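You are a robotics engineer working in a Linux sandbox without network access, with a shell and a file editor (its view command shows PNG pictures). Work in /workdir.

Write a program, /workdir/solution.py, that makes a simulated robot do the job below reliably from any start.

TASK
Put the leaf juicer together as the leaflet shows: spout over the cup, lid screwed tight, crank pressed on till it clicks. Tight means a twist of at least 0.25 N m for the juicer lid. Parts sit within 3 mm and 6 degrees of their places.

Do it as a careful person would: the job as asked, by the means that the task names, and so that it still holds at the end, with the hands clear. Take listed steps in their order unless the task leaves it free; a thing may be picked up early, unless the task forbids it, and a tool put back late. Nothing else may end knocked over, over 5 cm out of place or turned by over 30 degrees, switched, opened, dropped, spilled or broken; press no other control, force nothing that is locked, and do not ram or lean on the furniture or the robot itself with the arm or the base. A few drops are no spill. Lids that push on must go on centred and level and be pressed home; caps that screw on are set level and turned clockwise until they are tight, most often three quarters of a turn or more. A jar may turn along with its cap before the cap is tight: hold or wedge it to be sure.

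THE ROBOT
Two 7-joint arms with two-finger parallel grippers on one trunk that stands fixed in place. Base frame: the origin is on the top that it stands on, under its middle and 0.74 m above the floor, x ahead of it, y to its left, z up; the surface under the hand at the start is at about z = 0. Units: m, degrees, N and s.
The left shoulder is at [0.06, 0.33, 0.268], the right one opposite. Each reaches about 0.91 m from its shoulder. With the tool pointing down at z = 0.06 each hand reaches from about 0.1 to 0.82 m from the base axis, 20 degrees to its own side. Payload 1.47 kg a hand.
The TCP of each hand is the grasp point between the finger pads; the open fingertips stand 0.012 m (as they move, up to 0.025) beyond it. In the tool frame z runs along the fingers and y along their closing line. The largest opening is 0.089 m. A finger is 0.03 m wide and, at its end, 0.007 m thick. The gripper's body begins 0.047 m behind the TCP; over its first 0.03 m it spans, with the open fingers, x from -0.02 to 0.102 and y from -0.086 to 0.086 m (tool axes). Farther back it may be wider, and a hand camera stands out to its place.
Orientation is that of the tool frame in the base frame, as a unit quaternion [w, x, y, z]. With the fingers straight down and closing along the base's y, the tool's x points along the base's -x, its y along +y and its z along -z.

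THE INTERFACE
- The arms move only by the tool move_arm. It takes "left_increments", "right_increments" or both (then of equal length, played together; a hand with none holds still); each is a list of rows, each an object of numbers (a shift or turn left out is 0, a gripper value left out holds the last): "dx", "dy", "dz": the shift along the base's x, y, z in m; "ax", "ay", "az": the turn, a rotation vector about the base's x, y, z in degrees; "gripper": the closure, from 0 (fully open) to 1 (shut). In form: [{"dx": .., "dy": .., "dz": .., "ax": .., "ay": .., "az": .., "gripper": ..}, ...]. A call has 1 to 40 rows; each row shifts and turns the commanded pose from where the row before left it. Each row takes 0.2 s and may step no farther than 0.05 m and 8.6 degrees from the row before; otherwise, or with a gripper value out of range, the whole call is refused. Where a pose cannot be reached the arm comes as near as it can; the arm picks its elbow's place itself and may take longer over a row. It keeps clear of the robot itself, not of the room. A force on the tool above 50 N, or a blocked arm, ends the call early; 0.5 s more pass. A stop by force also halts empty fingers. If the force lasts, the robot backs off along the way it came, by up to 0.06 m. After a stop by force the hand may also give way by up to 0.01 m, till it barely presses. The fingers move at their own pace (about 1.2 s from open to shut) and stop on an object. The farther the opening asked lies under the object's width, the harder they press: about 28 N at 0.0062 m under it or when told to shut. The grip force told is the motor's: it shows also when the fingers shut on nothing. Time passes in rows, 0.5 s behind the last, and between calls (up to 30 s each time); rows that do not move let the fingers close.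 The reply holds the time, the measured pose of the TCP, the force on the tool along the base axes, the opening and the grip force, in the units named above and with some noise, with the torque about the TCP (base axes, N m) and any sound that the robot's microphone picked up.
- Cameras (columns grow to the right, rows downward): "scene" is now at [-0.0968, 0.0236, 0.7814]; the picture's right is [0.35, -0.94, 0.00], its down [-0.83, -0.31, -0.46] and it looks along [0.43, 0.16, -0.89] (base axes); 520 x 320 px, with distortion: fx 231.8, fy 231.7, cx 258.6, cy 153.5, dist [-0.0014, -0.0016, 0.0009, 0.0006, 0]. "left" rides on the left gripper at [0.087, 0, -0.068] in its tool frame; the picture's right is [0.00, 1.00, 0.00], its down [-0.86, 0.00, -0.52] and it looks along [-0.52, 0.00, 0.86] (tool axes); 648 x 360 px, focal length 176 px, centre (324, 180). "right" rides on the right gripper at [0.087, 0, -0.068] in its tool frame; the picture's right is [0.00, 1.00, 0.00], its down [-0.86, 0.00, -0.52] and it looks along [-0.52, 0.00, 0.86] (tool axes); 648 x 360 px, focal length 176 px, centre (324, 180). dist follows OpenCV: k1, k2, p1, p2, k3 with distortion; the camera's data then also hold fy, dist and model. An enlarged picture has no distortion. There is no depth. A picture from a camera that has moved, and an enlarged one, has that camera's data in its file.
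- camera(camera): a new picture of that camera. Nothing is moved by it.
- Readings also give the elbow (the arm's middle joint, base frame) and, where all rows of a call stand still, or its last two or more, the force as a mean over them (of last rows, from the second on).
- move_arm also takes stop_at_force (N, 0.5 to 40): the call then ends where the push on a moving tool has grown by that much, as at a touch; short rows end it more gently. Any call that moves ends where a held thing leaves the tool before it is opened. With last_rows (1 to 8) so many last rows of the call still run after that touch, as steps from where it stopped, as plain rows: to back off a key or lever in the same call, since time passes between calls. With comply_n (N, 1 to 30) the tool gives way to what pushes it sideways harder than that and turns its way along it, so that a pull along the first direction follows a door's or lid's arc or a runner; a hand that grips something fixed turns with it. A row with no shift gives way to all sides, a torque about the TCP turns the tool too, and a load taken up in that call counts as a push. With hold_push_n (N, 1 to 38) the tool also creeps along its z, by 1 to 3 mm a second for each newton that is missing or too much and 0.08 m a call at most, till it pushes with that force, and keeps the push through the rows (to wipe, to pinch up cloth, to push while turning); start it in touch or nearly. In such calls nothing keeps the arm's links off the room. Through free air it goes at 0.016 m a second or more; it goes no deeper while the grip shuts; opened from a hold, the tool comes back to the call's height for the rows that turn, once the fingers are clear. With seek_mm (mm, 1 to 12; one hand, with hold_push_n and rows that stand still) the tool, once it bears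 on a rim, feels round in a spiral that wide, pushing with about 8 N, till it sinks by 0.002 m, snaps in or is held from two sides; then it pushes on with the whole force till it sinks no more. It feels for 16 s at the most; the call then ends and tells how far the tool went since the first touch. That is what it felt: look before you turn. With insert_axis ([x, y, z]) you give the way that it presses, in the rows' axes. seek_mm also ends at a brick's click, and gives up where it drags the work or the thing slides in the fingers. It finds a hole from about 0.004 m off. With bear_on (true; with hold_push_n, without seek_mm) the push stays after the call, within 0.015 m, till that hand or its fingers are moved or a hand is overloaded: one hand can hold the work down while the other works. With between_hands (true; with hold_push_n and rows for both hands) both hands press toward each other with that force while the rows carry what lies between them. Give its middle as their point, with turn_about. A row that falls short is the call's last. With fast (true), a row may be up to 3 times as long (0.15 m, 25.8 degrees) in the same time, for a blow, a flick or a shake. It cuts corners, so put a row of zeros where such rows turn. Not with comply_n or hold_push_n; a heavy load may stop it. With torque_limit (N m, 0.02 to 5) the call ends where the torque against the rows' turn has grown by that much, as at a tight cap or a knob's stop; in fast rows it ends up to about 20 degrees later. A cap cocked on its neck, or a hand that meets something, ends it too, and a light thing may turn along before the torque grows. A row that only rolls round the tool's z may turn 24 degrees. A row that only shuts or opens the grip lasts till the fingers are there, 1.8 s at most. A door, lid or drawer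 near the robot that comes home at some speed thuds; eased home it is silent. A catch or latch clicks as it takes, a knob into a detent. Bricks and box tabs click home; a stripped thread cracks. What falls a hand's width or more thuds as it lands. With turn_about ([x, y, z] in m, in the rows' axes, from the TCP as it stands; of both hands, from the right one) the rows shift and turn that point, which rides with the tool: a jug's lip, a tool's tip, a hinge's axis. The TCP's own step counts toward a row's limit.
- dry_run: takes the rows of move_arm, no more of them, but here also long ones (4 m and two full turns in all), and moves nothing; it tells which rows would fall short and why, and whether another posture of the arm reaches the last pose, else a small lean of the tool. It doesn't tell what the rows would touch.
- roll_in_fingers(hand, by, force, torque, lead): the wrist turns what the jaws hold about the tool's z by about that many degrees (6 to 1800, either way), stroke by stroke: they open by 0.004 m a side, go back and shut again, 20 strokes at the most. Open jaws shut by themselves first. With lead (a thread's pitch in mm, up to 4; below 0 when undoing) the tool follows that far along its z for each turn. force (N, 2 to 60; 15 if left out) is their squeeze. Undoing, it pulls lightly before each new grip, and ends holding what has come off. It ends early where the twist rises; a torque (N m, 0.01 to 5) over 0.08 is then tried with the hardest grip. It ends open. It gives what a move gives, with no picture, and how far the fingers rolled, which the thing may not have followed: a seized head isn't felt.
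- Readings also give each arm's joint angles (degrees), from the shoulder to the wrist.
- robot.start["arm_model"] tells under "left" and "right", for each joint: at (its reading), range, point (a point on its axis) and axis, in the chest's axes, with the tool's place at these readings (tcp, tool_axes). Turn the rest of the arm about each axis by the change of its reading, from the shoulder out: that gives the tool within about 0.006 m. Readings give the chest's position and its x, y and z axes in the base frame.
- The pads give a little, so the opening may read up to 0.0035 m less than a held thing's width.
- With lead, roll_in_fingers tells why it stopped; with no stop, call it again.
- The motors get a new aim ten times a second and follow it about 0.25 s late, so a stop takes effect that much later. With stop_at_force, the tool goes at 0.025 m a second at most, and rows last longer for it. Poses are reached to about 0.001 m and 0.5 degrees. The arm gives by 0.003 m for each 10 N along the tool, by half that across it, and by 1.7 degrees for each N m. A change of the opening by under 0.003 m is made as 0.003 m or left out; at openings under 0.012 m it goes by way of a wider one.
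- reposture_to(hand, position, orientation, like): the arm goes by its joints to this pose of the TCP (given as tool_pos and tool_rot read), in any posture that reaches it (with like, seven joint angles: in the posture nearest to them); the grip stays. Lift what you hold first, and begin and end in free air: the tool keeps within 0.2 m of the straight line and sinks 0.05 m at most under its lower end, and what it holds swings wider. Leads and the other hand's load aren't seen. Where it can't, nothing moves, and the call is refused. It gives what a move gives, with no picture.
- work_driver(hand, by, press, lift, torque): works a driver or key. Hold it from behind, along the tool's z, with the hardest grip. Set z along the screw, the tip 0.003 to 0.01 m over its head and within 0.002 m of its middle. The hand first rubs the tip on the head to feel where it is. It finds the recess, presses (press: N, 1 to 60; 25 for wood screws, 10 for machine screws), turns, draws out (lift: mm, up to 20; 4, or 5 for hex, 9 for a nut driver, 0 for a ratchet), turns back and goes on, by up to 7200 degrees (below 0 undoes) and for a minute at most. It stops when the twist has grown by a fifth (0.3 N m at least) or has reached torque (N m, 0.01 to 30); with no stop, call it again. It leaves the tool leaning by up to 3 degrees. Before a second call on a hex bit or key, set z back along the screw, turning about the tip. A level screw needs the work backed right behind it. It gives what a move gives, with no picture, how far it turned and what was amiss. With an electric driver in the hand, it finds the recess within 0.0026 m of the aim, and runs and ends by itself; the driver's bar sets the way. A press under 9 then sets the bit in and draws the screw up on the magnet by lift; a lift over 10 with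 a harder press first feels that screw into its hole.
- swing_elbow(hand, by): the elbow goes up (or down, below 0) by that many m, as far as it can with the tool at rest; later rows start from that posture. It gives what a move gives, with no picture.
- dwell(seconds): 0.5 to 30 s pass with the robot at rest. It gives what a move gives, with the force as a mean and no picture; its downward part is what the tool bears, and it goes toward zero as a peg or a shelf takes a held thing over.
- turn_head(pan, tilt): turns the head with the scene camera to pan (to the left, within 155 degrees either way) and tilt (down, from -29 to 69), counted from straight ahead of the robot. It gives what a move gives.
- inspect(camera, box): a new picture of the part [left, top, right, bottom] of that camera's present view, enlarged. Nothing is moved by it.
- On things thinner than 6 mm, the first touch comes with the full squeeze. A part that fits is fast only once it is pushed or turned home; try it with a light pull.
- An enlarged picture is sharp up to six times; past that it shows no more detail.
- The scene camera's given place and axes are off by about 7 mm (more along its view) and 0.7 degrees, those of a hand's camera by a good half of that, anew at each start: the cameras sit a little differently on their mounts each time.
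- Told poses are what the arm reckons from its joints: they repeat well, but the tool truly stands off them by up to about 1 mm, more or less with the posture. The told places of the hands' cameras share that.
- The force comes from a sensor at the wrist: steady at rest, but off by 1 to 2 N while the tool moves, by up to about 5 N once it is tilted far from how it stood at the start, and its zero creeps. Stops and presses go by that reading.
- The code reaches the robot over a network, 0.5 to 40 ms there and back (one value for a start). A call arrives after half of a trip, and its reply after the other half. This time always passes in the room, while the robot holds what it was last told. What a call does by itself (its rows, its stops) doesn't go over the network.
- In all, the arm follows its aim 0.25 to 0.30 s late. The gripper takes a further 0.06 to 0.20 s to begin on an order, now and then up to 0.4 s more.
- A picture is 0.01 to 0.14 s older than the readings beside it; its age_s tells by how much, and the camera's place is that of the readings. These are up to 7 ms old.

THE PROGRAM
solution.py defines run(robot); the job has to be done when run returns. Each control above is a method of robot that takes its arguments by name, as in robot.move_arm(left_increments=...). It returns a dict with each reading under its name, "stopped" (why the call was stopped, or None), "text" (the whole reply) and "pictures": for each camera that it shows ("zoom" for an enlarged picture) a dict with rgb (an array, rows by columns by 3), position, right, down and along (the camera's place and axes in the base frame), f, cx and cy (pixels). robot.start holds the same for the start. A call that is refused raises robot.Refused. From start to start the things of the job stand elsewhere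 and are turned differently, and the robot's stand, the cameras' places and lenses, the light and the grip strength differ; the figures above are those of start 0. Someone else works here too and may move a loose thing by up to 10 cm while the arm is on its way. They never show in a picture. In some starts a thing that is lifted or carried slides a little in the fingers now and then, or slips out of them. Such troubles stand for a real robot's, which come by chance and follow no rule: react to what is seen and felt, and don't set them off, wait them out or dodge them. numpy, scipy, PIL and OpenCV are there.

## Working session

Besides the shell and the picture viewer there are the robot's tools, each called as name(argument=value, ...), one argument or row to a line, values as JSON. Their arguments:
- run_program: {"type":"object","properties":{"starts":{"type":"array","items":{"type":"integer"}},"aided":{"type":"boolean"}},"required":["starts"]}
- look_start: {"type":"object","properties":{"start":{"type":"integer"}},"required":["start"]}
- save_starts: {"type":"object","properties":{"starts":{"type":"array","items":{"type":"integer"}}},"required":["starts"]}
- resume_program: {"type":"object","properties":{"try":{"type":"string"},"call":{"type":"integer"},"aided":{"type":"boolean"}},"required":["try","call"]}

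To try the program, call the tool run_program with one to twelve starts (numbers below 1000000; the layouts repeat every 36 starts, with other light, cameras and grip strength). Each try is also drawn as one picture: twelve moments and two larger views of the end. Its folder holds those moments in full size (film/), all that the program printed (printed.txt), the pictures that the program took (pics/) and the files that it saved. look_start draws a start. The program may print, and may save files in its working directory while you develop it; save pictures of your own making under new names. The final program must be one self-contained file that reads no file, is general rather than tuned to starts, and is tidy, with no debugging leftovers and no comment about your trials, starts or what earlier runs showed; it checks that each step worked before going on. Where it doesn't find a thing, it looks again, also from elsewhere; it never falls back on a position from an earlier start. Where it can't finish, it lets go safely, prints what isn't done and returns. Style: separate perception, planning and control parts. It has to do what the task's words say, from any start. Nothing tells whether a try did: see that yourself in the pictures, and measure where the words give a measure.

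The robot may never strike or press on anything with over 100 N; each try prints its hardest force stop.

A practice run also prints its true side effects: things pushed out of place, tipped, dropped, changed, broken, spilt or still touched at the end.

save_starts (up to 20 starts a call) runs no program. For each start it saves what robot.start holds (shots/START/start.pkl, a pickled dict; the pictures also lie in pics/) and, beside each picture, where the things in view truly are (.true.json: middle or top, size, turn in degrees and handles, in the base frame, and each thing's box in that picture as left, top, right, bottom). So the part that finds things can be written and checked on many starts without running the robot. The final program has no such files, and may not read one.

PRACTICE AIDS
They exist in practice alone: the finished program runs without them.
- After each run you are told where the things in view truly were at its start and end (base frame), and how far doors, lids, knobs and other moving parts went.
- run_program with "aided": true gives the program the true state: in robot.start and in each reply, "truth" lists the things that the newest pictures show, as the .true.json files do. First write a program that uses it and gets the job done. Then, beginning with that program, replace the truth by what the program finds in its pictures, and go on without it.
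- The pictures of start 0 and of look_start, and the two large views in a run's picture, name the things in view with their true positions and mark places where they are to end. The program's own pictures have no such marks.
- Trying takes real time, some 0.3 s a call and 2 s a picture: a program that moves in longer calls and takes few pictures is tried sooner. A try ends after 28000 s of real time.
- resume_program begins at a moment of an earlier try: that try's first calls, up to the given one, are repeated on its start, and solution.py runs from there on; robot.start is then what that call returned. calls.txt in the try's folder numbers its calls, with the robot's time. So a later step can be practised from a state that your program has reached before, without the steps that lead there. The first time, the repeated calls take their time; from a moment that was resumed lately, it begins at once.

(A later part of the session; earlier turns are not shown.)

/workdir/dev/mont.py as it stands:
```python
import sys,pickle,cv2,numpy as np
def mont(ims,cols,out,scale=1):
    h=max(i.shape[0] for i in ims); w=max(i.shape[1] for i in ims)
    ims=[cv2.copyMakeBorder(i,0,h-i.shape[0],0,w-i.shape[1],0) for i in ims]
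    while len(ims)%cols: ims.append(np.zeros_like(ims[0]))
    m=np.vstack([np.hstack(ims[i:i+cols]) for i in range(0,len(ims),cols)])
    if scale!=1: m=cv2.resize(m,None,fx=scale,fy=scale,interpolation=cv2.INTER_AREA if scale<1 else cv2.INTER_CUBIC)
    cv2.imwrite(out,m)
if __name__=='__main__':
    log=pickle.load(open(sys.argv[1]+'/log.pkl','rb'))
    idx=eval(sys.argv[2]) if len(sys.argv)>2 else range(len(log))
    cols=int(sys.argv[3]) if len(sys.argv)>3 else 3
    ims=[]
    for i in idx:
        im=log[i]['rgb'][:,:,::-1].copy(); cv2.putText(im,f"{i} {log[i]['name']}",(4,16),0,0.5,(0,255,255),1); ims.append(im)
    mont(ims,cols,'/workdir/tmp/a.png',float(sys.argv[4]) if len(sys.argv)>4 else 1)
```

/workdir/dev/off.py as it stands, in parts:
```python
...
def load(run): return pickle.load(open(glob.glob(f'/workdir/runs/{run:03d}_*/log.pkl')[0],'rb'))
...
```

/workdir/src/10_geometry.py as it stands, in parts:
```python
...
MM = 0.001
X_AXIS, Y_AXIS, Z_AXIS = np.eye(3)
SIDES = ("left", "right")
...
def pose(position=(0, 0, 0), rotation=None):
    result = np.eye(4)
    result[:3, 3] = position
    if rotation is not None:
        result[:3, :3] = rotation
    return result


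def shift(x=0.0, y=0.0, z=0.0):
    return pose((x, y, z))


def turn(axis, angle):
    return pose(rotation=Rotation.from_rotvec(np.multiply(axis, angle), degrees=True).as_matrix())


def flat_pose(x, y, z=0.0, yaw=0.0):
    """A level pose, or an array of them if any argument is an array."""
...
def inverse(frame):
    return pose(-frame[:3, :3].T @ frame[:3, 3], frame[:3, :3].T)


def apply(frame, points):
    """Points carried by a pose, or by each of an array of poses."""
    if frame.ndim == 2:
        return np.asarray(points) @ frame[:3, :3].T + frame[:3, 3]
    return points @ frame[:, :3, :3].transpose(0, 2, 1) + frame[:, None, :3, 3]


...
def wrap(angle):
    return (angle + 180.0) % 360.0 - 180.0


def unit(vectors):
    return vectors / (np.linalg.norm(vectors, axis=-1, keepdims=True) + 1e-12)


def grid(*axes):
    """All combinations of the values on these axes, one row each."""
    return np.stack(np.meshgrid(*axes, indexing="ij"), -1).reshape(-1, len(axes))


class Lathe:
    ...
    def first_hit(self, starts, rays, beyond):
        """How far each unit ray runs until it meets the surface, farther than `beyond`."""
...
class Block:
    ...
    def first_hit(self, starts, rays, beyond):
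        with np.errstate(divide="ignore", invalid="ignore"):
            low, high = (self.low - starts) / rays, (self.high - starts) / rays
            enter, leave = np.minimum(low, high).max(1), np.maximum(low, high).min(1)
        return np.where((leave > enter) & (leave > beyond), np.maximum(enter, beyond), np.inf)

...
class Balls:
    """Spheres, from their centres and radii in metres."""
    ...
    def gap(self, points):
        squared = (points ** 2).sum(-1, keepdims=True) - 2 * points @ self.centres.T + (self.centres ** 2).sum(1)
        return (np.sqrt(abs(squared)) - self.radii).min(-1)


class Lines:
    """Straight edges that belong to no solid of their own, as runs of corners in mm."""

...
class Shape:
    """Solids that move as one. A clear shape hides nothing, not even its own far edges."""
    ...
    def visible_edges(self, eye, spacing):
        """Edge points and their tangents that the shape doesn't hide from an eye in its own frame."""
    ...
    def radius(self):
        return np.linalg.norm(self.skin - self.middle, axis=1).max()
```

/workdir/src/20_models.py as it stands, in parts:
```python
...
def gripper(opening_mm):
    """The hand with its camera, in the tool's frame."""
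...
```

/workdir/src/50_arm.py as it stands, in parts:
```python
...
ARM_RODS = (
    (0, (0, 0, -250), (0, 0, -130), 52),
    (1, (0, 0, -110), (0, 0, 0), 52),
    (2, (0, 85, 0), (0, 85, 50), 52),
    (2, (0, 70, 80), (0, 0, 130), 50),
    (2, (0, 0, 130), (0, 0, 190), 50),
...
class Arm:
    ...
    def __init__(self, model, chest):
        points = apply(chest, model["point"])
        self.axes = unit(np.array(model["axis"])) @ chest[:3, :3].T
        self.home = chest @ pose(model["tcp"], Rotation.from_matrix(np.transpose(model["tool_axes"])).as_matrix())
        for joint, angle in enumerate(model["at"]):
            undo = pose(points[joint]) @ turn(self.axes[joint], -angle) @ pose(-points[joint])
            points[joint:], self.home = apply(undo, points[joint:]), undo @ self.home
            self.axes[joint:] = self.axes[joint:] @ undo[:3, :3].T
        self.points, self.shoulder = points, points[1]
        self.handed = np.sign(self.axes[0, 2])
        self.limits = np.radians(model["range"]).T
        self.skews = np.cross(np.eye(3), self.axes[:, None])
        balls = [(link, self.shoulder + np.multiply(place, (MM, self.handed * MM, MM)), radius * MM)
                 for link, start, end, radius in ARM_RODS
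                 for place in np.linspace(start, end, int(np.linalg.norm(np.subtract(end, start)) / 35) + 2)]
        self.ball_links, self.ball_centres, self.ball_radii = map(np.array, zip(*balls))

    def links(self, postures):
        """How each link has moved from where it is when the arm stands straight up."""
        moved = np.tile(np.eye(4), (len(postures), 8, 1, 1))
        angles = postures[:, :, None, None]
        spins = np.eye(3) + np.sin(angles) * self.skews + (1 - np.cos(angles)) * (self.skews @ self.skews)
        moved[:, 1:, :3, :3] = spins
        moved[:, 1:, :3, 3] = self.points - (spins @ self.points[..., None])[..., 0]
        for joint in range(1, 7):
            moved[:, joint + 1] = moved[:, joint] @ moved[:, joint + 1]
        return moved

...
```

run_program(
  starts=[36,37,38,39,40,41,42,43,44,45,46,47],
  aided=true,
)

```text
start 36: the program ran to its end; ended at 12 s after 14 calls; force stops 0; side effects: none; picture: runs/016_start36/film.png
truly, at the start (base frame, m): juice cup middle [0.521, 0.388, 0.026], turned -133.0 degrees; foam sieve middle [0.701, 0.464, 0.012], turned 28.0 degrees; spouted bowl middle [0.221, 0.184, 0.035], turned 116.0 degrees; strainer basket middle [0.056, 0.203, 0.031], turned -150.0 degrees; seal ring middle [0.44, 0.123, 0.005], turned 13.0 degrees; juicer auger middle [0.332, 0.36, 0.053], turned 9.0 degrees; juicer lid middle [0.425, 0.509, 0.022], turned -156.0 degrees; juicer crank middle [0.563, 0.178, 0.011], turned -4.0 degrees; juicer leaflet middle [0.221, 0.594, 0.133], turned 34.0 degrees
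truly, at the end (base frame, m): juice cup middle [0.521, 0.388, 0.026], turned -133.0 degrees; foam sieve middle [0.701, 0.464, 0.012], turned 28.0 degrees; spouted bowl middle [0.221, 0.184, 0.035], turned 116.0 degrees; strainer basket middle [0.056, 0.203, 0.031], turned -150.0 degrees; seal ring middle [0.44, 0.123, 0.005], turned 13.0 degrees; juicer auger middle [0.332, 0.36, 0.053], turned 9.0 degrees; juicer lid middle [0.425, 0.509, 0.022], turned -156.0 degrees; juicer crank middle [0.563, 0.178, 0.011], turned -4.0 degrees; juicer leaflet middle [0.221, 0.594, 0.133], turned 34.0 degrees
cpu 0.1

start 37: the program ran to its end; ended at 12 s after 14 calls; force stops 0; side effects: none; picture: runs/016_start37/film.png
truly, at the start (base frame, m): juice cup middle [0.168, -0.45, 0.026], turned -176.0 degrees; foam sieve middle [0.394, -0.396, 0.012], turned 148.0 degrees; spouted bowl middle [0.171, -0.214, 0.035], turned -64.0 degrees; strainer basket middle [0.177, -0.033, 0.031], turned -22.0 degrees; seal ring middle [0.204, 0.165, 0.005], turned -83.0 degrees; juicer auger middle [0.406, -0.148, 0.053], turned 13.0 degrees; juicer lid middle [0.262, -0.661, 0.022], turned 85.0 degrees; juicer crank middle [0.401, -0.604, 0.011], turned 121.0 degrees; juicer leaflet middle [0.631, -0.343, 0.133], turned -93.0 degrees
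truly, at the end (base frame, m): juice cup middle [0.168, -0.45, 0.026], turned -176.0 degrees; foam sieve middle [0.394, -0.396, 0.012], turned 148.0 degrees; spouted bowl middle [0.171, -0.214, 0.035], turned -64.0 degrees; strainer basket middle [0.177, -0.033, 0.031], turned -22.0 degrees; seal ring middle [0.204, 0.165, 0.005], turned -83.0 degrees; juicer auger middle [0.406, -0.148, 0.053], turned 13.0 degrees; juicer lid middle [0.262, -0.661, 0.022], turned 85.0 degrees; juicer crank middle [0.401, -0.604, 0.011], turned 121.0 degrees; juicer leaflet middle [0.631, -0.343, 0.133], turned -93.0 degrees
cpu 0.1

start 38: the program ran to its end; ended at 11 s after 14 calls; force stops 0; side effects: none; picture: runs/016_start38/film.png
truly, at the start (base frame, m): juice cup middle [0.27, -0.4, 0.026], turned 47.0 degrees; foam sieve middle [0.495, -0.309, 0.012], turned 113.0 degrees; spouted bowl middle [0.234, -0.106, 0.035], turned 149.0 degrees; strainer basket middle [0.089, -0.2, 0.031], turned 90.0 degrees; seal ring middle [0.274, -0.016, 0.005], turned 148.0 degrees; juicer auger middle [0.407, -0.138, 0.053], turned -139.0 degrees; juicer lid middle [0.464, -0.498, 0.022], turned 40.0 degrees; juicer crank middle [0.577, -0.552, 0.011], turned 105.0 degrees; juicer leaflet middle [0.594, -0.036, 0.133], turned -55.0 degrees
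truly, at the end (base frame, m): juice cup middle [0.27, -0.4, 0.026], turned 47.0 degrees; foam sieve middle [0.495, -0.309, 0.012], turned 113.0 degrees; spouted bowl middle [0.234, -0.106, 0.035], turned 149.0 degrees; seal ring middle [0.274, -0.016, 0.005], turned 148.0 degrees; juicer auger middle [0.407, -0.138, 0.053], turned -139.0 degrees; juicer lid middle [0.464, -0.498, 0.022], turned 40.0 degrees; juicer crank middle [0.577, -0.552, 0.011], turned 105.0 degrees; juicer leaflet middle [0.594, -0.036, 0.133], turned -55.0 degrees
cpu 0.1

start 39: the program ran to its end; ended at 12 s after 14 calls; force stops 0; side effects: none; picture: runs/016_start39/film.png
truly, at the start (base frame, m): juice cup middle [0.313, -0.181, 0.026], turned -119.0 degrees; foam sieve middle [0.304, -0.288, 0.012], turned 7.0 degrees; spouted bowl middle [0.177, -0.092, 0.035], turned 123.0 degrees; strainer basket middle [0.22, 0.027, 0.031], turned -137.0 degrees; seal ring middle [0.118, 0.189, 0.005], turned 131.0 degrees; juicer auger middle [0.228, 0.19, 0.053], turned 140.0 degrees; juicer lid middle [0.244, -0.511, 0.022], turned 157.0 degrees; juicer crank middle [0.194, -0.686, 0.011], turned -117.0 degrees; juicer leaflet middle [0.529, -0.234, 0.133], turned -82.0 degrees
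truly, at the end (base frame, m): juice cup middle [0.313, -0.181, 0.026], turned -119.0 degrees; foam sieve middle [0.304, -0.288, 0.012], turned 7.0 degrees; spouted bowl middle [0.177, -0.092, 0.035], turned 123.0 degrees; strainer basket middle [0.22, 0.027, 0.031], turned -137.0 degrees; seal ring middle [0.118, 0.189, 0.005], turned 131.0 degrees; juicer auger middle [0.228, 0.19, 0.053], turned 140.0 degrees; juicer lid middle [0.244, -0.511, 0.022], turned 157.0 degrees; juicer leaflet middle [0.529, -0.234, 0.133], turned -82.0 degrees
cpu 0.1

start 40: the program ran to its end; ended at 12 s after 14 calls; force stops 0; side effects: none; picture: runs/016_start40/film.png
truly, at the start (base frame, m): juice cup middle [0.641, -0.305, 0.026], turned -85.0 degrees; foam sieve middle [0.435, -0.543, 0.012], turned -51.0 degrees; spouted bowl middle [0.386, -0.112, 0.035], turned -61.0 degrees; strainer basket middle [0.263, 0.009, 0.031], turned 113.0 degrees; seal ring middle [0.017, 0.145, 0.005], turned 0.0 degrees; juicer auger middle [0.092, 0.021, 0.053], turned -64.0 degrees; juicer lid middle [0.496, -0.152, 0.022], turned 63.0 degrees; juicer crank middle [0.445, -0.368, 0.011], turned 44.0 degrees; juicer leaflet middle [0.59, 0.022, 0.133], turned -48.0 degrees
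truly, at the end (base frame, m): juice cup middle [0.641, -0.305, 0.026], turned -85.0 degrees; foam sieve middle [0.435, -0.543, 0.012], turned -51.0 degrees; spouted bowl middle [0.386, -0.112, 0.035], turned -61.0 degrees; strainer basket middle [0.263, 0.009, 0.031], turned 113.0 degrees; seal ring middle [0.017, 0.145, 0.005], turned 0.0 degrees; juicer lid middle [0.496, -0.152, 0.022], turned 63.0 degrees; juicer crank middle [0.445, -0.368, 0.011], turned 44.0 degrees; juicer leaflet middle [0.59, 0.022, 0.133], turned -48.0 degrees
cpu 0.1

start 41: the program ran to its end; ended at 12 s after 14 calls; force stops 0; side effects: none; picture: runs/016_start41/film.png
truly, at the start (base frame, m): juice cup middle [0.093, -0.074, 0.026], turned -159.0 degrees; foam sieve middle [0.03, 0.105, 0.012], turned -71.0 degrees; spouted bowl middle [0.269, -0.179, 0.035], turned 68.0 degrees; strainer basket middle [0.513, -0.088, 0.031], turned 157.0 degrees; seal ring middle [0.368, -0.117, 0.005], turned -23.0 degrees; juicer auger middle [0.378, 0.046, 0.053], turned 78.0 degrees; juicer lid middle [0.109, 0.182, 0.022], turned -130.0 degrees; juicer crank middle [-0.044, 0.254, 0.011], turned 138.0 degrees
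truly, at the end (base frame, m): foam sieve middle [0.03, 0.105, 0.012], turned -71.0 degrees; spouted bowl middle [0.269, -0.179, 0.035], turned 68.0 degrees; strainer basket middle [0.513, -0.088, 0.031], turned 157.0 degrees; seal ring middle [0.368, -0.117, 0.005], turned -23.0 degrees; juicer auger middle [0.378, 0.046, 0.053], turned 78.0 degrees; juicer lid middle [0.109, 0.182, 0.022], turned -130.0 degrees; juicer crank middle [-0.044, 0.254, 0.011], turned 138.0 degrees
cpu 0.1

start 42: the program ran to its end; ended at 11 s after 14 calls; force stops 0; side effects: none; picture: runs/016_start42/film.png
truly, at the start (base frame, m): juice cup middle [0.263, -0.458, 0.026], turned -82.0 degrees; foam sieve middle [0.379, -0.417, 0.012], turned 23.0 degrees; spouted bowl middle [0.442, -0.202, 0.035], turned 87.0 degrees; strainer basket middle [0.07, 0.066, 0.031], turned -150.0 degrees; seal ring middle [0.261, 0.077, 0.005], turned 108.0 degrees; juicer auger middle [0.138, -0.077, 0.053], turned 31.0 degrees; juicer lid middle [0.555, -0.25, 0.022], turned 1.0 degrees; juicer crank middle [0.343, -0.574, 0.011], turned 123.0 degrees; juicer leaflet middle [0.563, -0.003, 0.133], turned -41.0 degrees
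truly, at the end (base frame, m): juice cup middle [0.263, -0.458, 0.026], turned -82.0 degrees; foam sieve middle [0.379, -0.417, 0.012], turned 23.0 degrees; spouted bowl middle [0.442, -0.202, 0.035], turned 87.0 degrees; seal ring middle [0.261, 0.077, 0.005], turned 108.0 degrees; juicer lid middle [0.555, -0.25, 0.022], turned 1.0 degrees; juicer crank middle [0.343, -0.574, 0.011], turned 123.0 degrees; juicer leaflet middle [0.563, -0.003, 0.133], turned -41.0 degrees
cpu 0.1

start 43: the program ran to its end; ended at 12 s after 14 calls; force stops 0; side effects: none; picture: runs/016_start43/film.png
truly, at the start (base frame, m): juice cup middle [0.334, -0.466, 0.026], turned 103.0 degrees; foam sieve middle [0.47, -0.239, 0.012], turned 48.0 degrees; spouted bowl middle [0.15, -0.197, 0.035], turned -68.0 degrees; strainer basket middle [0.242, -0.033, 0.031], turned -53.0 degrees; seal ring middle [0.135, 0.126, 0.005], turned -60.0 degrees; juicer auger middle [0.348, -0.1, 0.053], turned -80.0 degrees; juicer lid middle [0.685, -0.558, 0.022], turned -150.0 degrees; juicer crank middle [0.547, -0.467, 0.011], turned 92.0 degrees; juicer leaflet middle [0.616, -0.039, 0.133], turned -28.0 degrees
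truly, at the end (base frame, m): juice cup middle [0.334, -0.466, 0.026], turned 103.0 degrees; foam sieve middle [0.47, -0.239, 0.012], turned 48.0 degrees; strainer basket middle [0.242, -0.033, 0.031], turned -53.0 degrees; seal ring middle [0.135, 0.126, 0.005], turned -60.0 degrees; juicer auger middle [0.348, -0.1, 0.053], turned -80.0 degrees; juicer lid middle [0.685, -0.558, 0.022], turned -150.0 degrees; juicer crank middle [0.547, -0.467, 0.011], turned 92.0 degrees; juicer leaflet middle [0.616, -0.039, 0.133], turned -28.0 degrees
cpu 0.1

start 44: the program ran to its end; ended at 12 s after 14 calls; force stops 0; side effects: none; picture: runs/016_start44/film.png
truly, at the start (base frame, m): juice cup middle [0.269, -0.122, 0.026], turned -29.0 degrees; foam sieve middle [-0.027, 0.159, 0.012], turned -90.0 degrees; spouted bowl middle [0.361, 0.148, 0.035], turned 50.0 degrees; strainer basket middle [0.376, 0.413, 0.031], turned -72.0 degrees; seal ring middle [0.467, 0.397, 0.005], turned 37.0 degrees; juicer auger middle [0.472, 0.289, 0.053], turned 102.0 degrees; juicer lid middle [0.214, 0.077, 0.022], turned -72.0 degrees; juicer crank middle [0.077, -0.076, 0.011], turned -125.0 degrees; juicer leaflet middle [0.563, 0.023, 0.133], turned -128.0 degrees
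truly, at the end (base frame, m): juice cup middle [0.269, -0.122, 0.026], turned -29.0 degrees; foam sieve middle [-0.027, 0.159, 0.012], turned -90.0 degrees; spouted bowl middle [0.361, 0.148, 0.035], turned 50.0 degrees; strainer basket middle [0.376, 0.413, 0.031], turned -72.0 degrees; seal ring middle [0.467, 0.397, 0.005], turned 37.0 degrees; juicer auger middle [0.472, 0.289, 0.053], turned 102.0 degrees; juicer lid middle [0.214, 0.077, 0.022], turned -72.0 degrees; juicer leaflet middle [0.563, 0.023, 0.133], turned -128.0 degrees
cpu 0.1

start 45: the program ran to its end; ended at 12 s after 14 calls; force stops 0; side effects: none; picture: runs/016_start45/film.png
truly, at the start (base frame, m): juice cup middle [0.71, -0.446, 0.026], turned -78.0 degrees; foam sieve middle [0.528, -0.509, 0.012], turned 172.0 degrees; spouted bowl middle [0.437, -0.199, 0.035], turned 157.0 degrees; strainer basket middle [0.228, 0.027, 0.031], turned -25.0 degrees; seal ring middle [0.041, -0.128, 0.005], turned 27.0 degrees; juicer auger middle [0.155, -0.052, 0.053], turned -155.0 degrees; juicer lid middle [0.541, -0.336, 0.022], turned -70.0 degrees; juicer crank middle [0.401, -0.433, 0.011], turned 174.0 degrees; juicer leaflet middle [0.561, -0.034, 0.133], turned -49.0 degrees
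truly, at the end (base frame, m): juice cup middle [0.71, -0.446, 0.026], turned -78.0 degrees; foam sieve middle [0.528, -0.509, 0.012], turned 172.0 degrees; spouted bowl middle [0.437, -0.199, 0.035], turned 157.0 degrees; strainer basket middle [0.228, 0.027, 0.031], turned -25.0 degrees; juicer auger middle [0.155, -0.052, 0.053], turned -155.0 degrees; juicer lid middle [0.541, -0.336, 0.022], turned -70.0 degrees; juicer crank middle [0.401, -0.433, 0.011], turned 174.0 degrees; juicer leaflet middle [0.561, -0.034, 0.133], turned -49.0 degrees
cpu 0.1

start 46: the program ran to its end; ended at 12 s after 14 calls; force stops 0; side effects: none; picture: runs/016_start46/film.png
truly, at the start (base frame, m): juice cup middle [0.299, 0.068, 0.026], turned 165.0 degrees; foam sieve middle [0.099, 0.128, 0.012], turned -104.0 degrees; spouted bowl middle [0.329, 0.421, 0.035], turned 4.0 degrees; strainer basket middle [0.086, 0.442, 0.031], turned 96.0 degrees; seal ring middle [0.207, 0.453, 0.005], turned 50.0 degrees; juicer auger middle [0.331, 0.557, 0.053], turned -176.0 degrees; juicer lid middle [0.008, 0.221, 0.022], turned -107.0 degrees; juicer crank middle [0.307, 0.322, 0.011], turned 98.0 degrees; juicer leaflet middle [0.519, 0.352, 0.133], turned -99.0 degrees
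truly, at the end (base frame, m): juice cup middle [0.299, 0.068, 0.026], turned 165.0 degrees; foam sieve middle [0.099, 0.128, 0.012], turned -104.0 degrees; spouted bowl middle [0.329, 0.421, 0.035], turned 4.0 degrees; strainer basket middle [0.086, 0.442, 0.031], turned 96.0 degrees; seal ring middle [0.207, 0.453, 0.005], turned 50.0 degrees; juicer auger middle [0.331, 0.557, 0.053], turned -176.0 degrees; juicer lid middle [0.008, 0.221, 0.022], turned -107.0 degrees; juicer crank middle [0.307, 0.322, 0.011], turned 98.0 degrees; juicer leaflet middle [0.519, 0.352, 0.133], turned -99.0 degrees
cpu 0.1

start 47: the program ran to its end; ended at 11 s after 14 calls; force stops 0; side effects: none; picture: runs/016_start47/film.png
truly, at the start (base frame, m): juice cup middle [0.282, -0.518, 0.026], turned -109.0 degrees; foam sieve middle [0.515, -0.28, 0.012], turned -84.0 degrees; spouted bowl middle [0.26, -0.067, 0.035], turned 105.0 degrees; strainer basket middle [0.174, -0.011, 0.031], turned -171.0 degrees; seal ring middle [0.25, -0.203, 0.005], turned -146.0 degrees; juicer auger middle [0.366, -0.115, 0.053], turned -104.0 degrees; juicer lid middle [0.548, -0.591, 0.022], turned 21.0 degrees; juicer crank middle [0.165, -0.413, 0.011], turned 164.0 degrees; juicer leaflet middle [0.658, -0.141, 0.133], turned -45.0 degrees
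truly, at the end (base frame, m): juice cup middle [0.282, -0.518, 0.026], turned -109.0 degrees; foam sieve middle [0.515, -0.28, 0.012], turned -84.0 degrees; spouted bowl middle [0.26, -0.067, 0.035], turned 105.0 degrees; strainer basket middle [0.174, -0.011, 0.031], turned -171.0 degrees; seal ring middle [0.25, -0.203, 0.005], turned -146.0 degrees; juicer auger middle [0.366, -0.115, 0.053], turned -104.0 degrees; juicer lid middle [0.548, -0.591, 0.022], turned 21.0 degrees; juicer crank middle [0.165, -0.413, 0.011], turned 164.0 degrees; juicer leaflet middle [0.658, -0.141, 0.133], turned -45.0 degrees
cpu 0.1
```

```bash
cd /workdir; cat > tmp/q.py <<'E'
import pickle,glob,cv2,numpy as np,sys
sys.path.insert(0,'dev'); from mont import mont
def rec(d):
    out=[]; f=open(d+'/rec.pkl','rb')
    while True:
        try: out.append(pickle.load(f))
        except EOFError: return out
ims=[]
for s in (36,41,46):
    R=rec(f'runs/016_start{s}')
    for n,kw,r in R[1:]:
        for c,p in r['pictures'].items():
            im=cv2.imdecode(np.frombuffer(p['rgb'],np.uint8),1)[:,:,::-1]
            if s==36: print(n,kw,c,im.shape,p['f'],p['cx'],p['cy'],p['age_s'],[k for k in r if k not in('text',)][:5])
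            if c=='scene' or s!=41: ims.append(cv2.resize(im,(520,int(520*im.shape[0]/im.shape[1]))))
mont([i for i in ims if i.shape[0]==320]+[i for i in ims if i.shape[0]!=320][:3],3,'tmp/a.png')
E
python3 tmp/q.py
```

```text
camera {'camera': 'scene'} scene (320, 520, 3) 238.9 258.6 153.5 0.022 ['stopped', 'taken', 'truth', 'pictures']
camera {'camera': 'scene'} scene (320, 520, 3) 238.9 258.6 153.5 0.024 ['stopped', 'taken', 'truth', 'pictures']
camera {'camera': 'scene'} scene (320, 520, 3) 238.9 258.6 153.5 0.035 ['stopped', 'taken', 'truth', 'pictures']
inspect {'camera': 'left', 'box': [168, 186, 480, 328]} zoom (360, 648, 3) 365.9 324.0 20.1 0.029 ['stopped', '2.08 times; it has an f, cx and cy of its own', 'truth', 'pictures']
inspect {'camera': 'right', 'box': [168, 186, 480, 328]} zoom (360, 648, 3) 365.9 324.0 20.1 0.018 ['stopped', '2.08 times; it has an f, cx and cy of its own', 'truth', 'pictures']
inspect {'camera': 'left', 'box': [244, 174, 404, 302]} zoom (360, 648, 3) 495.4 324.0 16.9 0.019 ['stopped', '2.81 times; it has an f, cx and cy of its own', 'truth', 'pictures']
inspect {'camera': 'right', 'box': [244, 174, 404, 302]} zoom (360, 648, 3) 495.4 324.0 16.9 0.018 ['stopped', '2.81 times; it has an f, cx and cy of its own', 'truth', 'pictures']
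```

View /workdir/tmp/a.png

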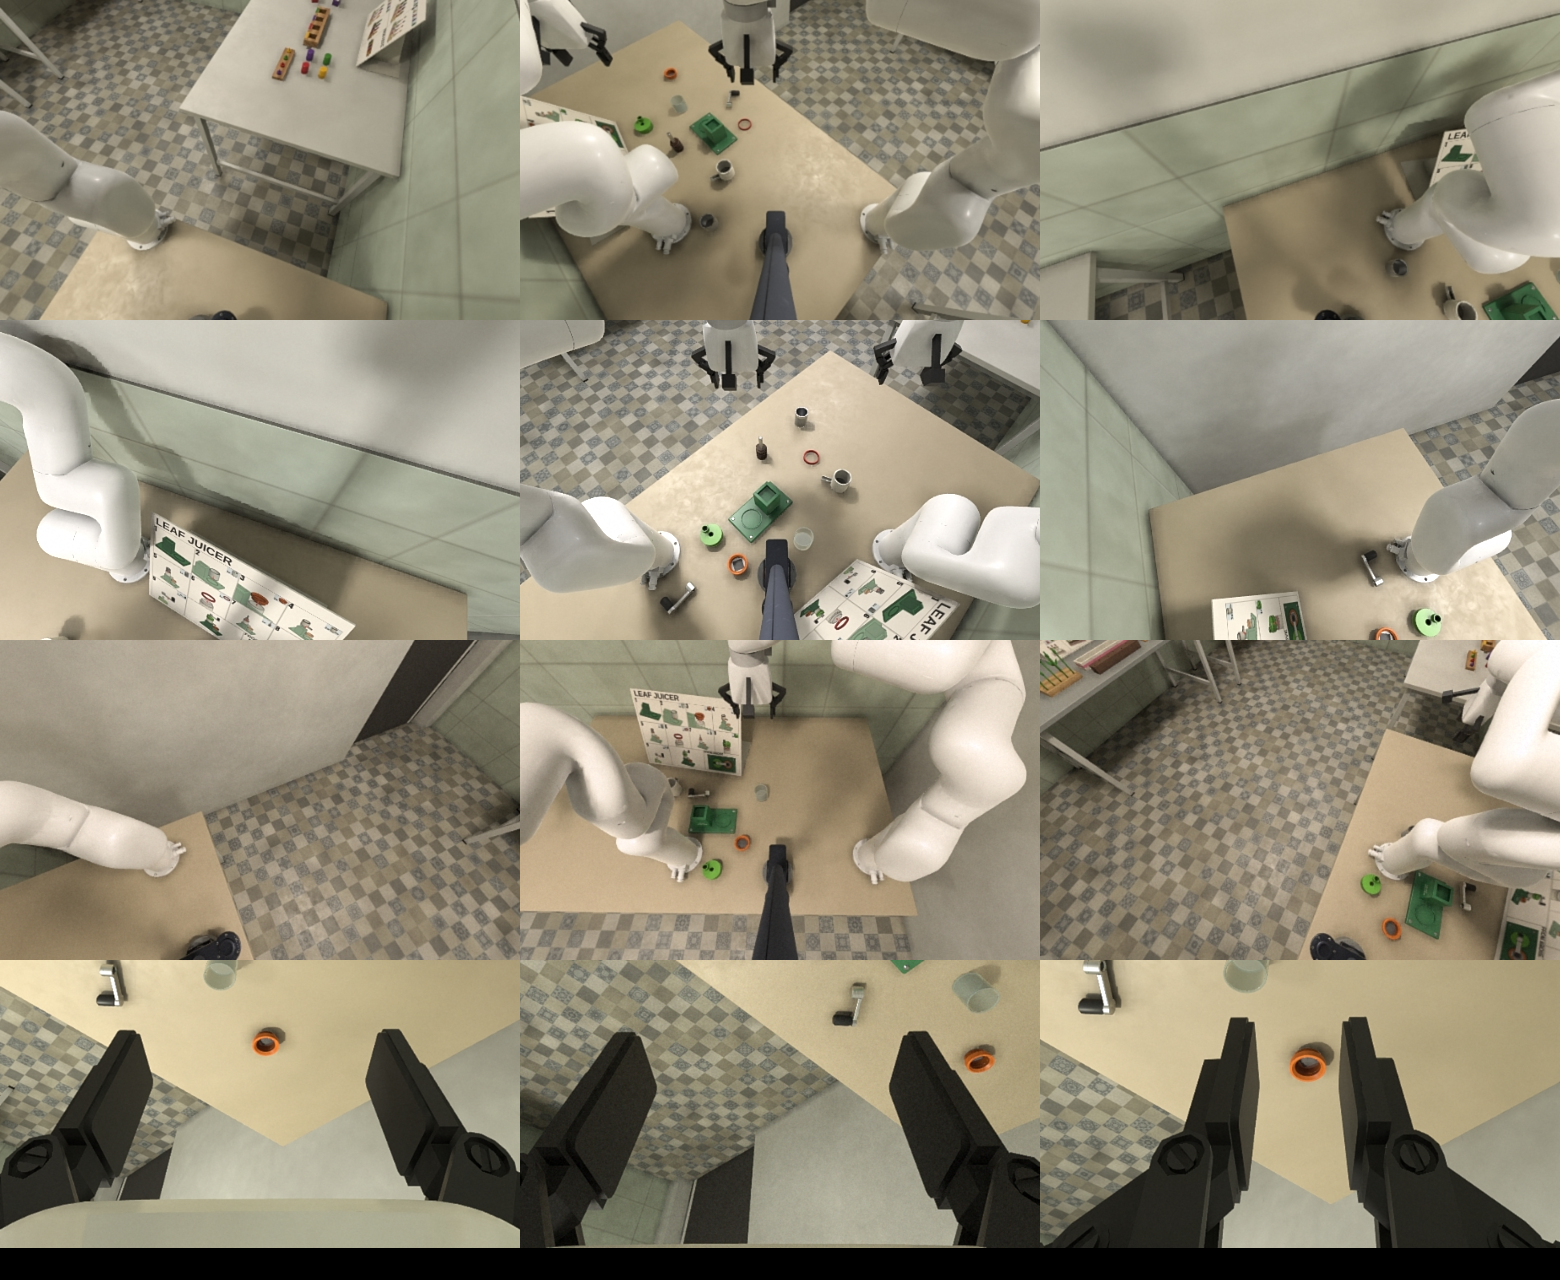

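```bash
cd /workdir; git init -q . 2>/dev/null; cat > src/25_arm.py <<'E'


class Arm:
    """One arm's chain of joints. Postures are rows of seven angles in radians."""

    def __init__(self, model, chest):
        points = apply(chest, model["point"])
        self.axes = unit(np.array(model["axis"])) @ chest[:3, :3].T
        self.home = chest @ pose(model["tcp"], Rotation.from_matrix(np.transpose(model["tool_axes"])).as_matrix())
        for joint, angle in enumerate(model["at"]):
            undo = pose(points[joint]) @ turn(self.axes[joint], -angle) @ pose(-points[joint])
            points[joint:], self.home = apply(undo, points[joint:]), undo @ self.home
            self.axes[joint:] = self.axes[joint:] @ undo[:3, :3].T
        self.points, self.shoulder = points, points[1]
        self.foot = shift(*self.shoulder[:2])
        self.handed = np.sign(self.axes[0, 2])
        self.limits = np.radians(model["range"]).T
        self.skews = np.cross(np.eye(3), self.axes[:, None])
        balls = [(link, self.shoulder + np.multiply(place, (MM, self.handed * MM, MM)), radius * MM)
                 for link, start, end, radius in ARM_RODS
                 for place in np.linspace(start, end, int(np.linalg.norm(np.subtract(end, start)) / 40) + 2)]
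        self.ball_links, self.ball_centres, self.ball_radii = map(np.array, zip(*balls))

    def links(self, postures):
        """How each link has moved from where it is when the arm stands straight up."""
        moved = np.tile(np.eye(4), (len(postures), 8, 1, 1))
        angles = postures[:, :, None, None]
        spins = np.eye(3) + np.sin(angles) * self.skews + (1 - np.cos(angles)) * (self.skews @ self.skews)
        moved[:, 1:, :3, :3] = spins
        moved[:, 1:, :3, 3] = self.points - (spins @ self.points[..., None])[..., 0]
        for joint in range(1, 7):
            moved[:, joint + 1] = moved[:, joint] @ moved[:, joint + 1]
        return moved

    def tools(self, postures):
        return self.links(postures)[:, 7] @ self.home

    def balls(self, postures):
        moved = self.links(postures)[:, self.ball_links]
        return (moved[..., :3, :3] @ self.ball_centres[..., None])[..., 0] + moved[..., :3, 3]

    def solve(self, targets, postures, rounds=8, locked=()):
        """Postures that put the tool on the targets with the least turning, and whether each does."""
        for _ in range(rounds):
            moved = self.links(postures)
            tools, spins = moved[:, 7] @ self.home, moved[:, :7, :3, :3]
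            axes = (spins @ self.axes[..., None])[..., 0]
            levers = tools[:, None, :3, 3] - moved[:, :7, :3, 3] - (spins @ self.points[..., None])[..., 0]
            effects = np.concatenate([np.cross(axes, levers), 0.3 * axes], 2)
            effects[:, list(locked)] = 0
            twists = Rotation.from_matrix(targets[:, :3, :3] @ tools[:, :3, :3].transpose(0, 2, 1)).as_rotvec()
            errors = np.c_[targets[:, :3, 3] - tools[:, :3, 3], 0.3 * twists]
            damped = effects.transpose(0, 2, 1) @ effects + 1e-4 * np.eye(6)
            steps = (effects @ np.linalg.solve(damped, errors[..., None]))[..., 0]
            postures = postures + steps / np.maximum(1, abs(steps).max(1, keepdims=True) / 0.5)
        return postures, np.linalg.norm(errors, axis=1) < 0.5 * MM

    def postures(self, targets, swivel):
        """Elbow-up postures for the targets, with the upper arm rolled by this angle."""
        away = targets[:, :3, 3] - 0.25 * targets[:, :3, 2] - self.shoulder
        seeds = np.tile(np.radians([0, 0, swivel, 110, 0, 70, 0]), (len(targets), 1))
        seeds[:, 0] = self.handed * np.arctan2(away[:, 1], away[:, 0]) - 0.7 * seeds[:, 2]
        roll = self.tools(seeds)[:, :3, :3].transpose(0, 2, 1) @ targets[:, :3, :3]
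        seeds[:, 6] = np.sign(self.axes[6] @ self.home[:3, 2]) * np.arctan2(roll[:, 1, 0] - roll[:, 0, 1],
                                                                             roll[:, 0, 0] + roll[:, 1, 1])
        postures, solved = self.solve(targets, seeds, 16, locked=[2])
        return np.radians(wrap(np.degrees(postures))), solved

    def slack(self, postures):
        """How many degrees the nearest joint stop is away."""
        return np.degrees(np.minimum(postures - self.limits[0], self.limits[1] - postures)).min(-1)
E
rm src/50_arm.py
cat > src/30_views.py <<'E'


# ======================================================================================
# Perception: pictures
# ======================================================================================

class Lens:
    """What is learnt about a camera: how it truly sits, and the colour that the table has in it."""

    def __init__(self):
        self.correction = np.eye(4)
        self.table_tint = None


def tint_of(tones):
    """Redness, blueness and lightness of logarithmic colours."""
    return np.stack([tones[..., 0] - tones[..., 1], tones[..., 2] - tones[..., 1], tones.mean(-1)], -1)


class View:
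    """A picture with its camera, and with the solids that may hide things in it."""

    def __init__(self, picture, told, lens, screens=()):
        self.told, self.lens, self.screens = told, lens, list(screens)
        self.rgb = np.asarray(picture["rgb"])
        self.size = np.array(self.rgb.shape[1::-1])
        self.focal = picture["f"]
        self.centre = np.array([picture["cx"], picture["cy"]]) - 0.5
        self.tones = cv2.GaussianBlur(np.log(self.rgb.astype(np.float32) + 25), (0, 0), 0.8)
        self._maps = {}

    @property
    def frame(self):
        return self.told @ self.lens.correction

    @property
    def eye(self):
        return self.frame[:3, 3]

    def project(self, points):
        local = apply(inverse(self.frame), points)
        return local[..., :2] / np.maximum(local[..., 2:], 1e-3) * self.focal + self.centre

    def rays(self, pixels):
        flat = (np.asarray(pixels) - self.centre) / self.focal
        return unit(np.concatenate([flat, np.ones_like(flat[..., :1])], -1)) @ self.frame[:3, :3].T

    def on_plane(self, pixels, z=0.0):
        rays = self.rays(pixels)
        return self.eye + rays * (z - self.eye[2]) / np.minimum(rays[..., 2:], -1e-3)

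    def pixel_size(self, points):
        return np.maximum(apply(inverse(self.frame), points)[..., 2], 0.02) / self.focal

    def normals(self, points, tangents):
        """Pixels of edge points, and the directions across the edges there."""
        pixels = self.project(points)
        along = unit(self.project(points + 0.1 * MM * tangents) - pixels)
        return pixels, np.stack([-along[..., 1], along[..., 0]], -1)

    def shows(self, pixels, margin=2):
        return ((pixels >= margin) & (pixels < self.size - 1 - margin)).all(-1)

    def read(self, image, pixels):
        """Values of a map of this picture, which may be coarser than the picture."""
        index = np.clip((pixels + 0.5) * image.shape[1::-1] / self.size, 0, np.subtract(image.shape[1::-1], 1))
        return image[index[..., 1].astype(int), index[..., 0].astype(int)]

    @functools.cached_property
    def free_range(self):
        """For every third pixel, how far its ray runs before it meets a screen."""
        columns, rows = self.size // 3
        rays = self.rays((grid(range(rows), range(columns))[:, ::-1] + 0.5) * self.size / (columns, rows) - 0.5)
        return cv2.erode(range_to(self.screens, self.eye, rays).reshape(rows, columns), np.ones((3, 3)))

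    def sees(self, points):
        pixels = self.project(points)
        return self.shows(pixels) & (np.linalg.norm(points - self.eye, axis=-1) < self.read(self.free_range, pixels))

    @functools.cached_property
    def tints(self):
        return tint_of(cv2.GaussianBlur(np.log(self.rgb.astype(np.float32) + 6), (0, 0), 0.8))

    def grain(self, blur):
        """Edge directions as doubled angles: of length near 1 on a clear edge, near 0 on a plain area."""
        if blur not in self._maps:
            dx, dy = (cv2.Sobel(self.tones, cv2.CV_32F, *order, scale=0.125) for order in ((1, 0), (0, 1)))
            xx, xy, yy = (cv2.GaussianBlur((a * b).sum(2), (0, 0), 0.7) for a, b in ((dx, dx), (dx, dy), (dy, dy)))
            floor = max(4 * float(np.quantile(xx + yy, 0.25)), 1e-4)
            field = np.dstack([xx - yy, 2 * xy]) / (xx + yy + floor)[..., None]
            self._maps[blur] = cv2.GaussianBlur(field, (0, 0), blur) if blur else field
        return self._maps[blur]

    def edge_support(self, pixels, normals, blur=0):
        """How well the picture's edges agree with these, from -1 to 1."""
        grain, nx, ny = self.read(self.grain(blur), pixels), normals[..., 0], normals[..., 1]
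        return grain[..., 0] * (nx * nx - ny * ny) + grain[..., 1] * 2 * nx * ny

    def nearest_edges(self, pixels, normals, reach):
        """Offsets along the normals to the best edge within reach (in pixels), and how clear each is."""
        offsets = np.arange(-reach - 1.5, reach + 1.6, 0.5)
        tangents = np.c_[normals[:, 1], -normals[:, 0]]
        profile = 0
        for aside in (-2, 0, 2):
            spots = ((pixels + aside * tangents)[:, None] + offsets[:, None] * normals[:, None]).astype(np.float32)
            profile = profile + cv2.remap(self.tones, spots, None, cv2.INTER_CUBIC, borderMode=cv2.BORDER_REPLICATE) / 3
        slope = np.linalg.norm(profile[:, 2:] - profile[:, :-2], axis=2)
        before, here, after = slope[:, :-2], slope[:, 1:-1], slope[:, 2:]
        clarity = here ** 2 / (here ** 2 + 0.02 ** 2)
        merit = ((here >= before) & (here > after)) * clarity * here ** 0.25 / (1 + (offsets[2:-2] / reach) ** 2)
        rows, best = np.arange(len(pixels)), merit.argmax(1)
        a, b, c = before[rows, best], here[rows, best], after[rows, best]
        fine = np.clip(0.25 * (c - a) / np.maximum(2 * b - a - c, 1e-6), -0.25, 0.25)
        return offsets[2:-2][best] + fine, clarity[rows, best] * (merit[rows, best] > 0)


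def range_to(solids, eye, rays):
    """How far rays from an eye run before they meet one of these placed shapes."""
    nearest = np.full(len(rays), 9.0)
    for shape, frame in solids:
        centre = apply(frame, shape.middle) - eye
        near = (centre @ centre < shape.radius ** 2) | (np.linalg.norm(np.cross(rays, centre), axis=1) < shape.radius)
        if near.any() and not shape.clear:
            nearest[near] = np.minimum(nearest[near], shape.first_hit(frame, eye, rays[near]).min(0))
    return nearest
E
python3 - <<'E'
import re
p='/workdir/src/10_geometry.py'; s=open(p).read()
s=s.replace('''        return (np.sqrt(abs(squared)) - self.radii).min(-1)
''','''        return (np.sqrt(abs(squared)) - self.radii).min(-1)

    def skin(self, spacing):
        return np.vstack([self.centres + self.radii[:, None] * way for way in np.r_[np.eye(3), -np.eye(3)]])
''')
s=s.replace("return np.linalg.norm(self.skin - self.middle, axis=1).max()","return np.linalg.norm(self.skin - self.middle, axis=1).max() * 1.03")
open(p,'w').write(s)
E
cat > dev/lib.py <<'E'
import sys,pickle,glob,json,os,time
for _f in sorted(glob.glob('/workdir/src/*.py')): exec(compile(open(_f).read(),_f,'exec'))
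sys.path.insert(0,'/workdir/dev')
from mont import mont
np.set_printoptions(precision=2,suppress=True,linewidth=170)
def shot(s):
    st=pickle.load(open(f'/workdir/shots/{s}/start.pkl','rb')); tr={}
    for f in glob.glob(f'/workdir/shots/{s}/**/*.true.json',recursive=True):
        for t in json.load(open(f))['things']: tr[t['name']]=t
    return st,tr
def rec(d):
    out=[]; f=open(glob.glob(f'/workdir/runs/{d}')[0]+'/rec.pkl','rb')
    while True:
        try: n,kw,r=pickle.load(f)
        except EOFError: return out
        if isinstance(r,dict):
            for p in r['pictures'].values(): p['rgb']=cv2.imdecode(np.frombuffer(p['rgb'],np.uint8),1)
        out.append((n,kw,r))
def toolpose(st,h): return pose(st[h+'_tool_pos'],Rotation.from_quat(st[h+'_tool_rot'],scalar_first=True).as_matrix())
def campose(p): return pose(p['position'],Rotation.from_matrix(np.column_stack([p['right'],p['down'],p['along']])).as_matrix())
def bodies(st,arms):
    out=[(MAST,np.eye(4))]
    for h,a in arms.items():
        out+=[(Shape(Balls(a.balls(np.radians([st[h+'_joint angles']]))[0],a.ball_radii)),np.eye(4)),(ARM_FOOT,a.foot),(gripper(round(st[h+'_opening']/MM)),toolpose(st,h))]
    return out
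def armsof(st): return {h:Arm(st['arm_model'][h],pose(st['chest position'])) for h in SIDES}
def mkview(st,cam,p,lens,arms): return View(p,campose(p) if cam=='scene' else toolpose(st,cam)@CAMERA_MOUNT,lens,bodies(st,arms))
def overlay(v,items,scale=2,crop=None,sp=4,hide=True):
    im=cv2.resize(v.rgb[:,:,::-1],None,fx=scale,fy=scale,interpolation=cv2.INTER_CUBIC); al=[]
    for sh,fr in items:
        P,T=sh.visible_edges(apply(inverse(fr),v.eye),sp*v.pixel_size(fr[:3,3])); P=apply(fr,P)
        uv=(v.project(P)+0.5)*scale-0.5; al.append(uv)
        ok=v.shows(uv/scale)
        if hide: ok&=range_to(v.screens,v.eye,unit(P-v.eye))>np.linalg.norm(P-v.eye,axis=1)
        for u in uv[ok]: cv2.circle(im,(int(u[0]*16),int(u[1]*16)),12,(255,255,0),-1,cv2.LINE_AA,4)
    if crop:
        uv=np.vstack(al); lo=np.maximum(uv.min(0)-crop,0).astype(int); hi=(uv.max(0)+crop).astype(int); im=im[lo[1]:hi[1],lo[0]:hi[0]]
    return im
E
cat > tmp/q.py <<'E'
exec(open('/workdir/dev/lib.py').read())
ims=[]
for s,c in ((7,'scene'),(10,'scene'),(4,'scene'),(1,'left'),(2,'right'),(10,'left')):
    st,tr=shot(s); arms=armsof(st); v=mkview(st,c,st['pictures'][c],Lens(),arms)
    t=time.time(); m=cv2.resize((v.free_range<8).astype(np.uint8),tuple(v.size*1),interpolation=0); print(time.time()-t)
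    im=v.rgb[:,:,::-1].copy(); cs,_=cv2.findContours(m,cv2.RETR_LIST,cv2.CHAIN_APPROX_NONE); cv2.drawContours(im,cs,-1,(0,0,255),1); ims.append(cv2.resize(im,(648,360)))
for s,c in ((1,'scene'),(3,'scene'),(6,'scene')):
    st,tr=shot(s); v=mkview(st,c,st['pictures'][c],Lens(),armsof(st)); t=tr['juicer leaflet']
    F=flat_pose(*t['centre'][:2],0,t['yaw'])@shift(0,-0.09,0)@turn(X_AXIS,-27.8)
    X,Z=np.meshgrid(np.arange(-0.27,0.27,1/1200),np.arange(0.33,-0.03,-1/1000)); P=apply(F,np.dstack([X,0*X,Z]))
    im=cv2.remap(v.rgb[:,:,::-1],v.project(P).astype(np.float32),None,cv2.INTER_CUBIC); cv2.rectangle(im,(72,30),(576,330),(0,0,255),1); ims.append(im)
mont(ims,3,'tmp/a.png',0.85)
E
python3 tmp/q.py
```

```text
0.04551267623901367
0.03527474403381348
0.03440976142883301
0.08038139343261719
0.08135700225830078
0.05895090103149414
```

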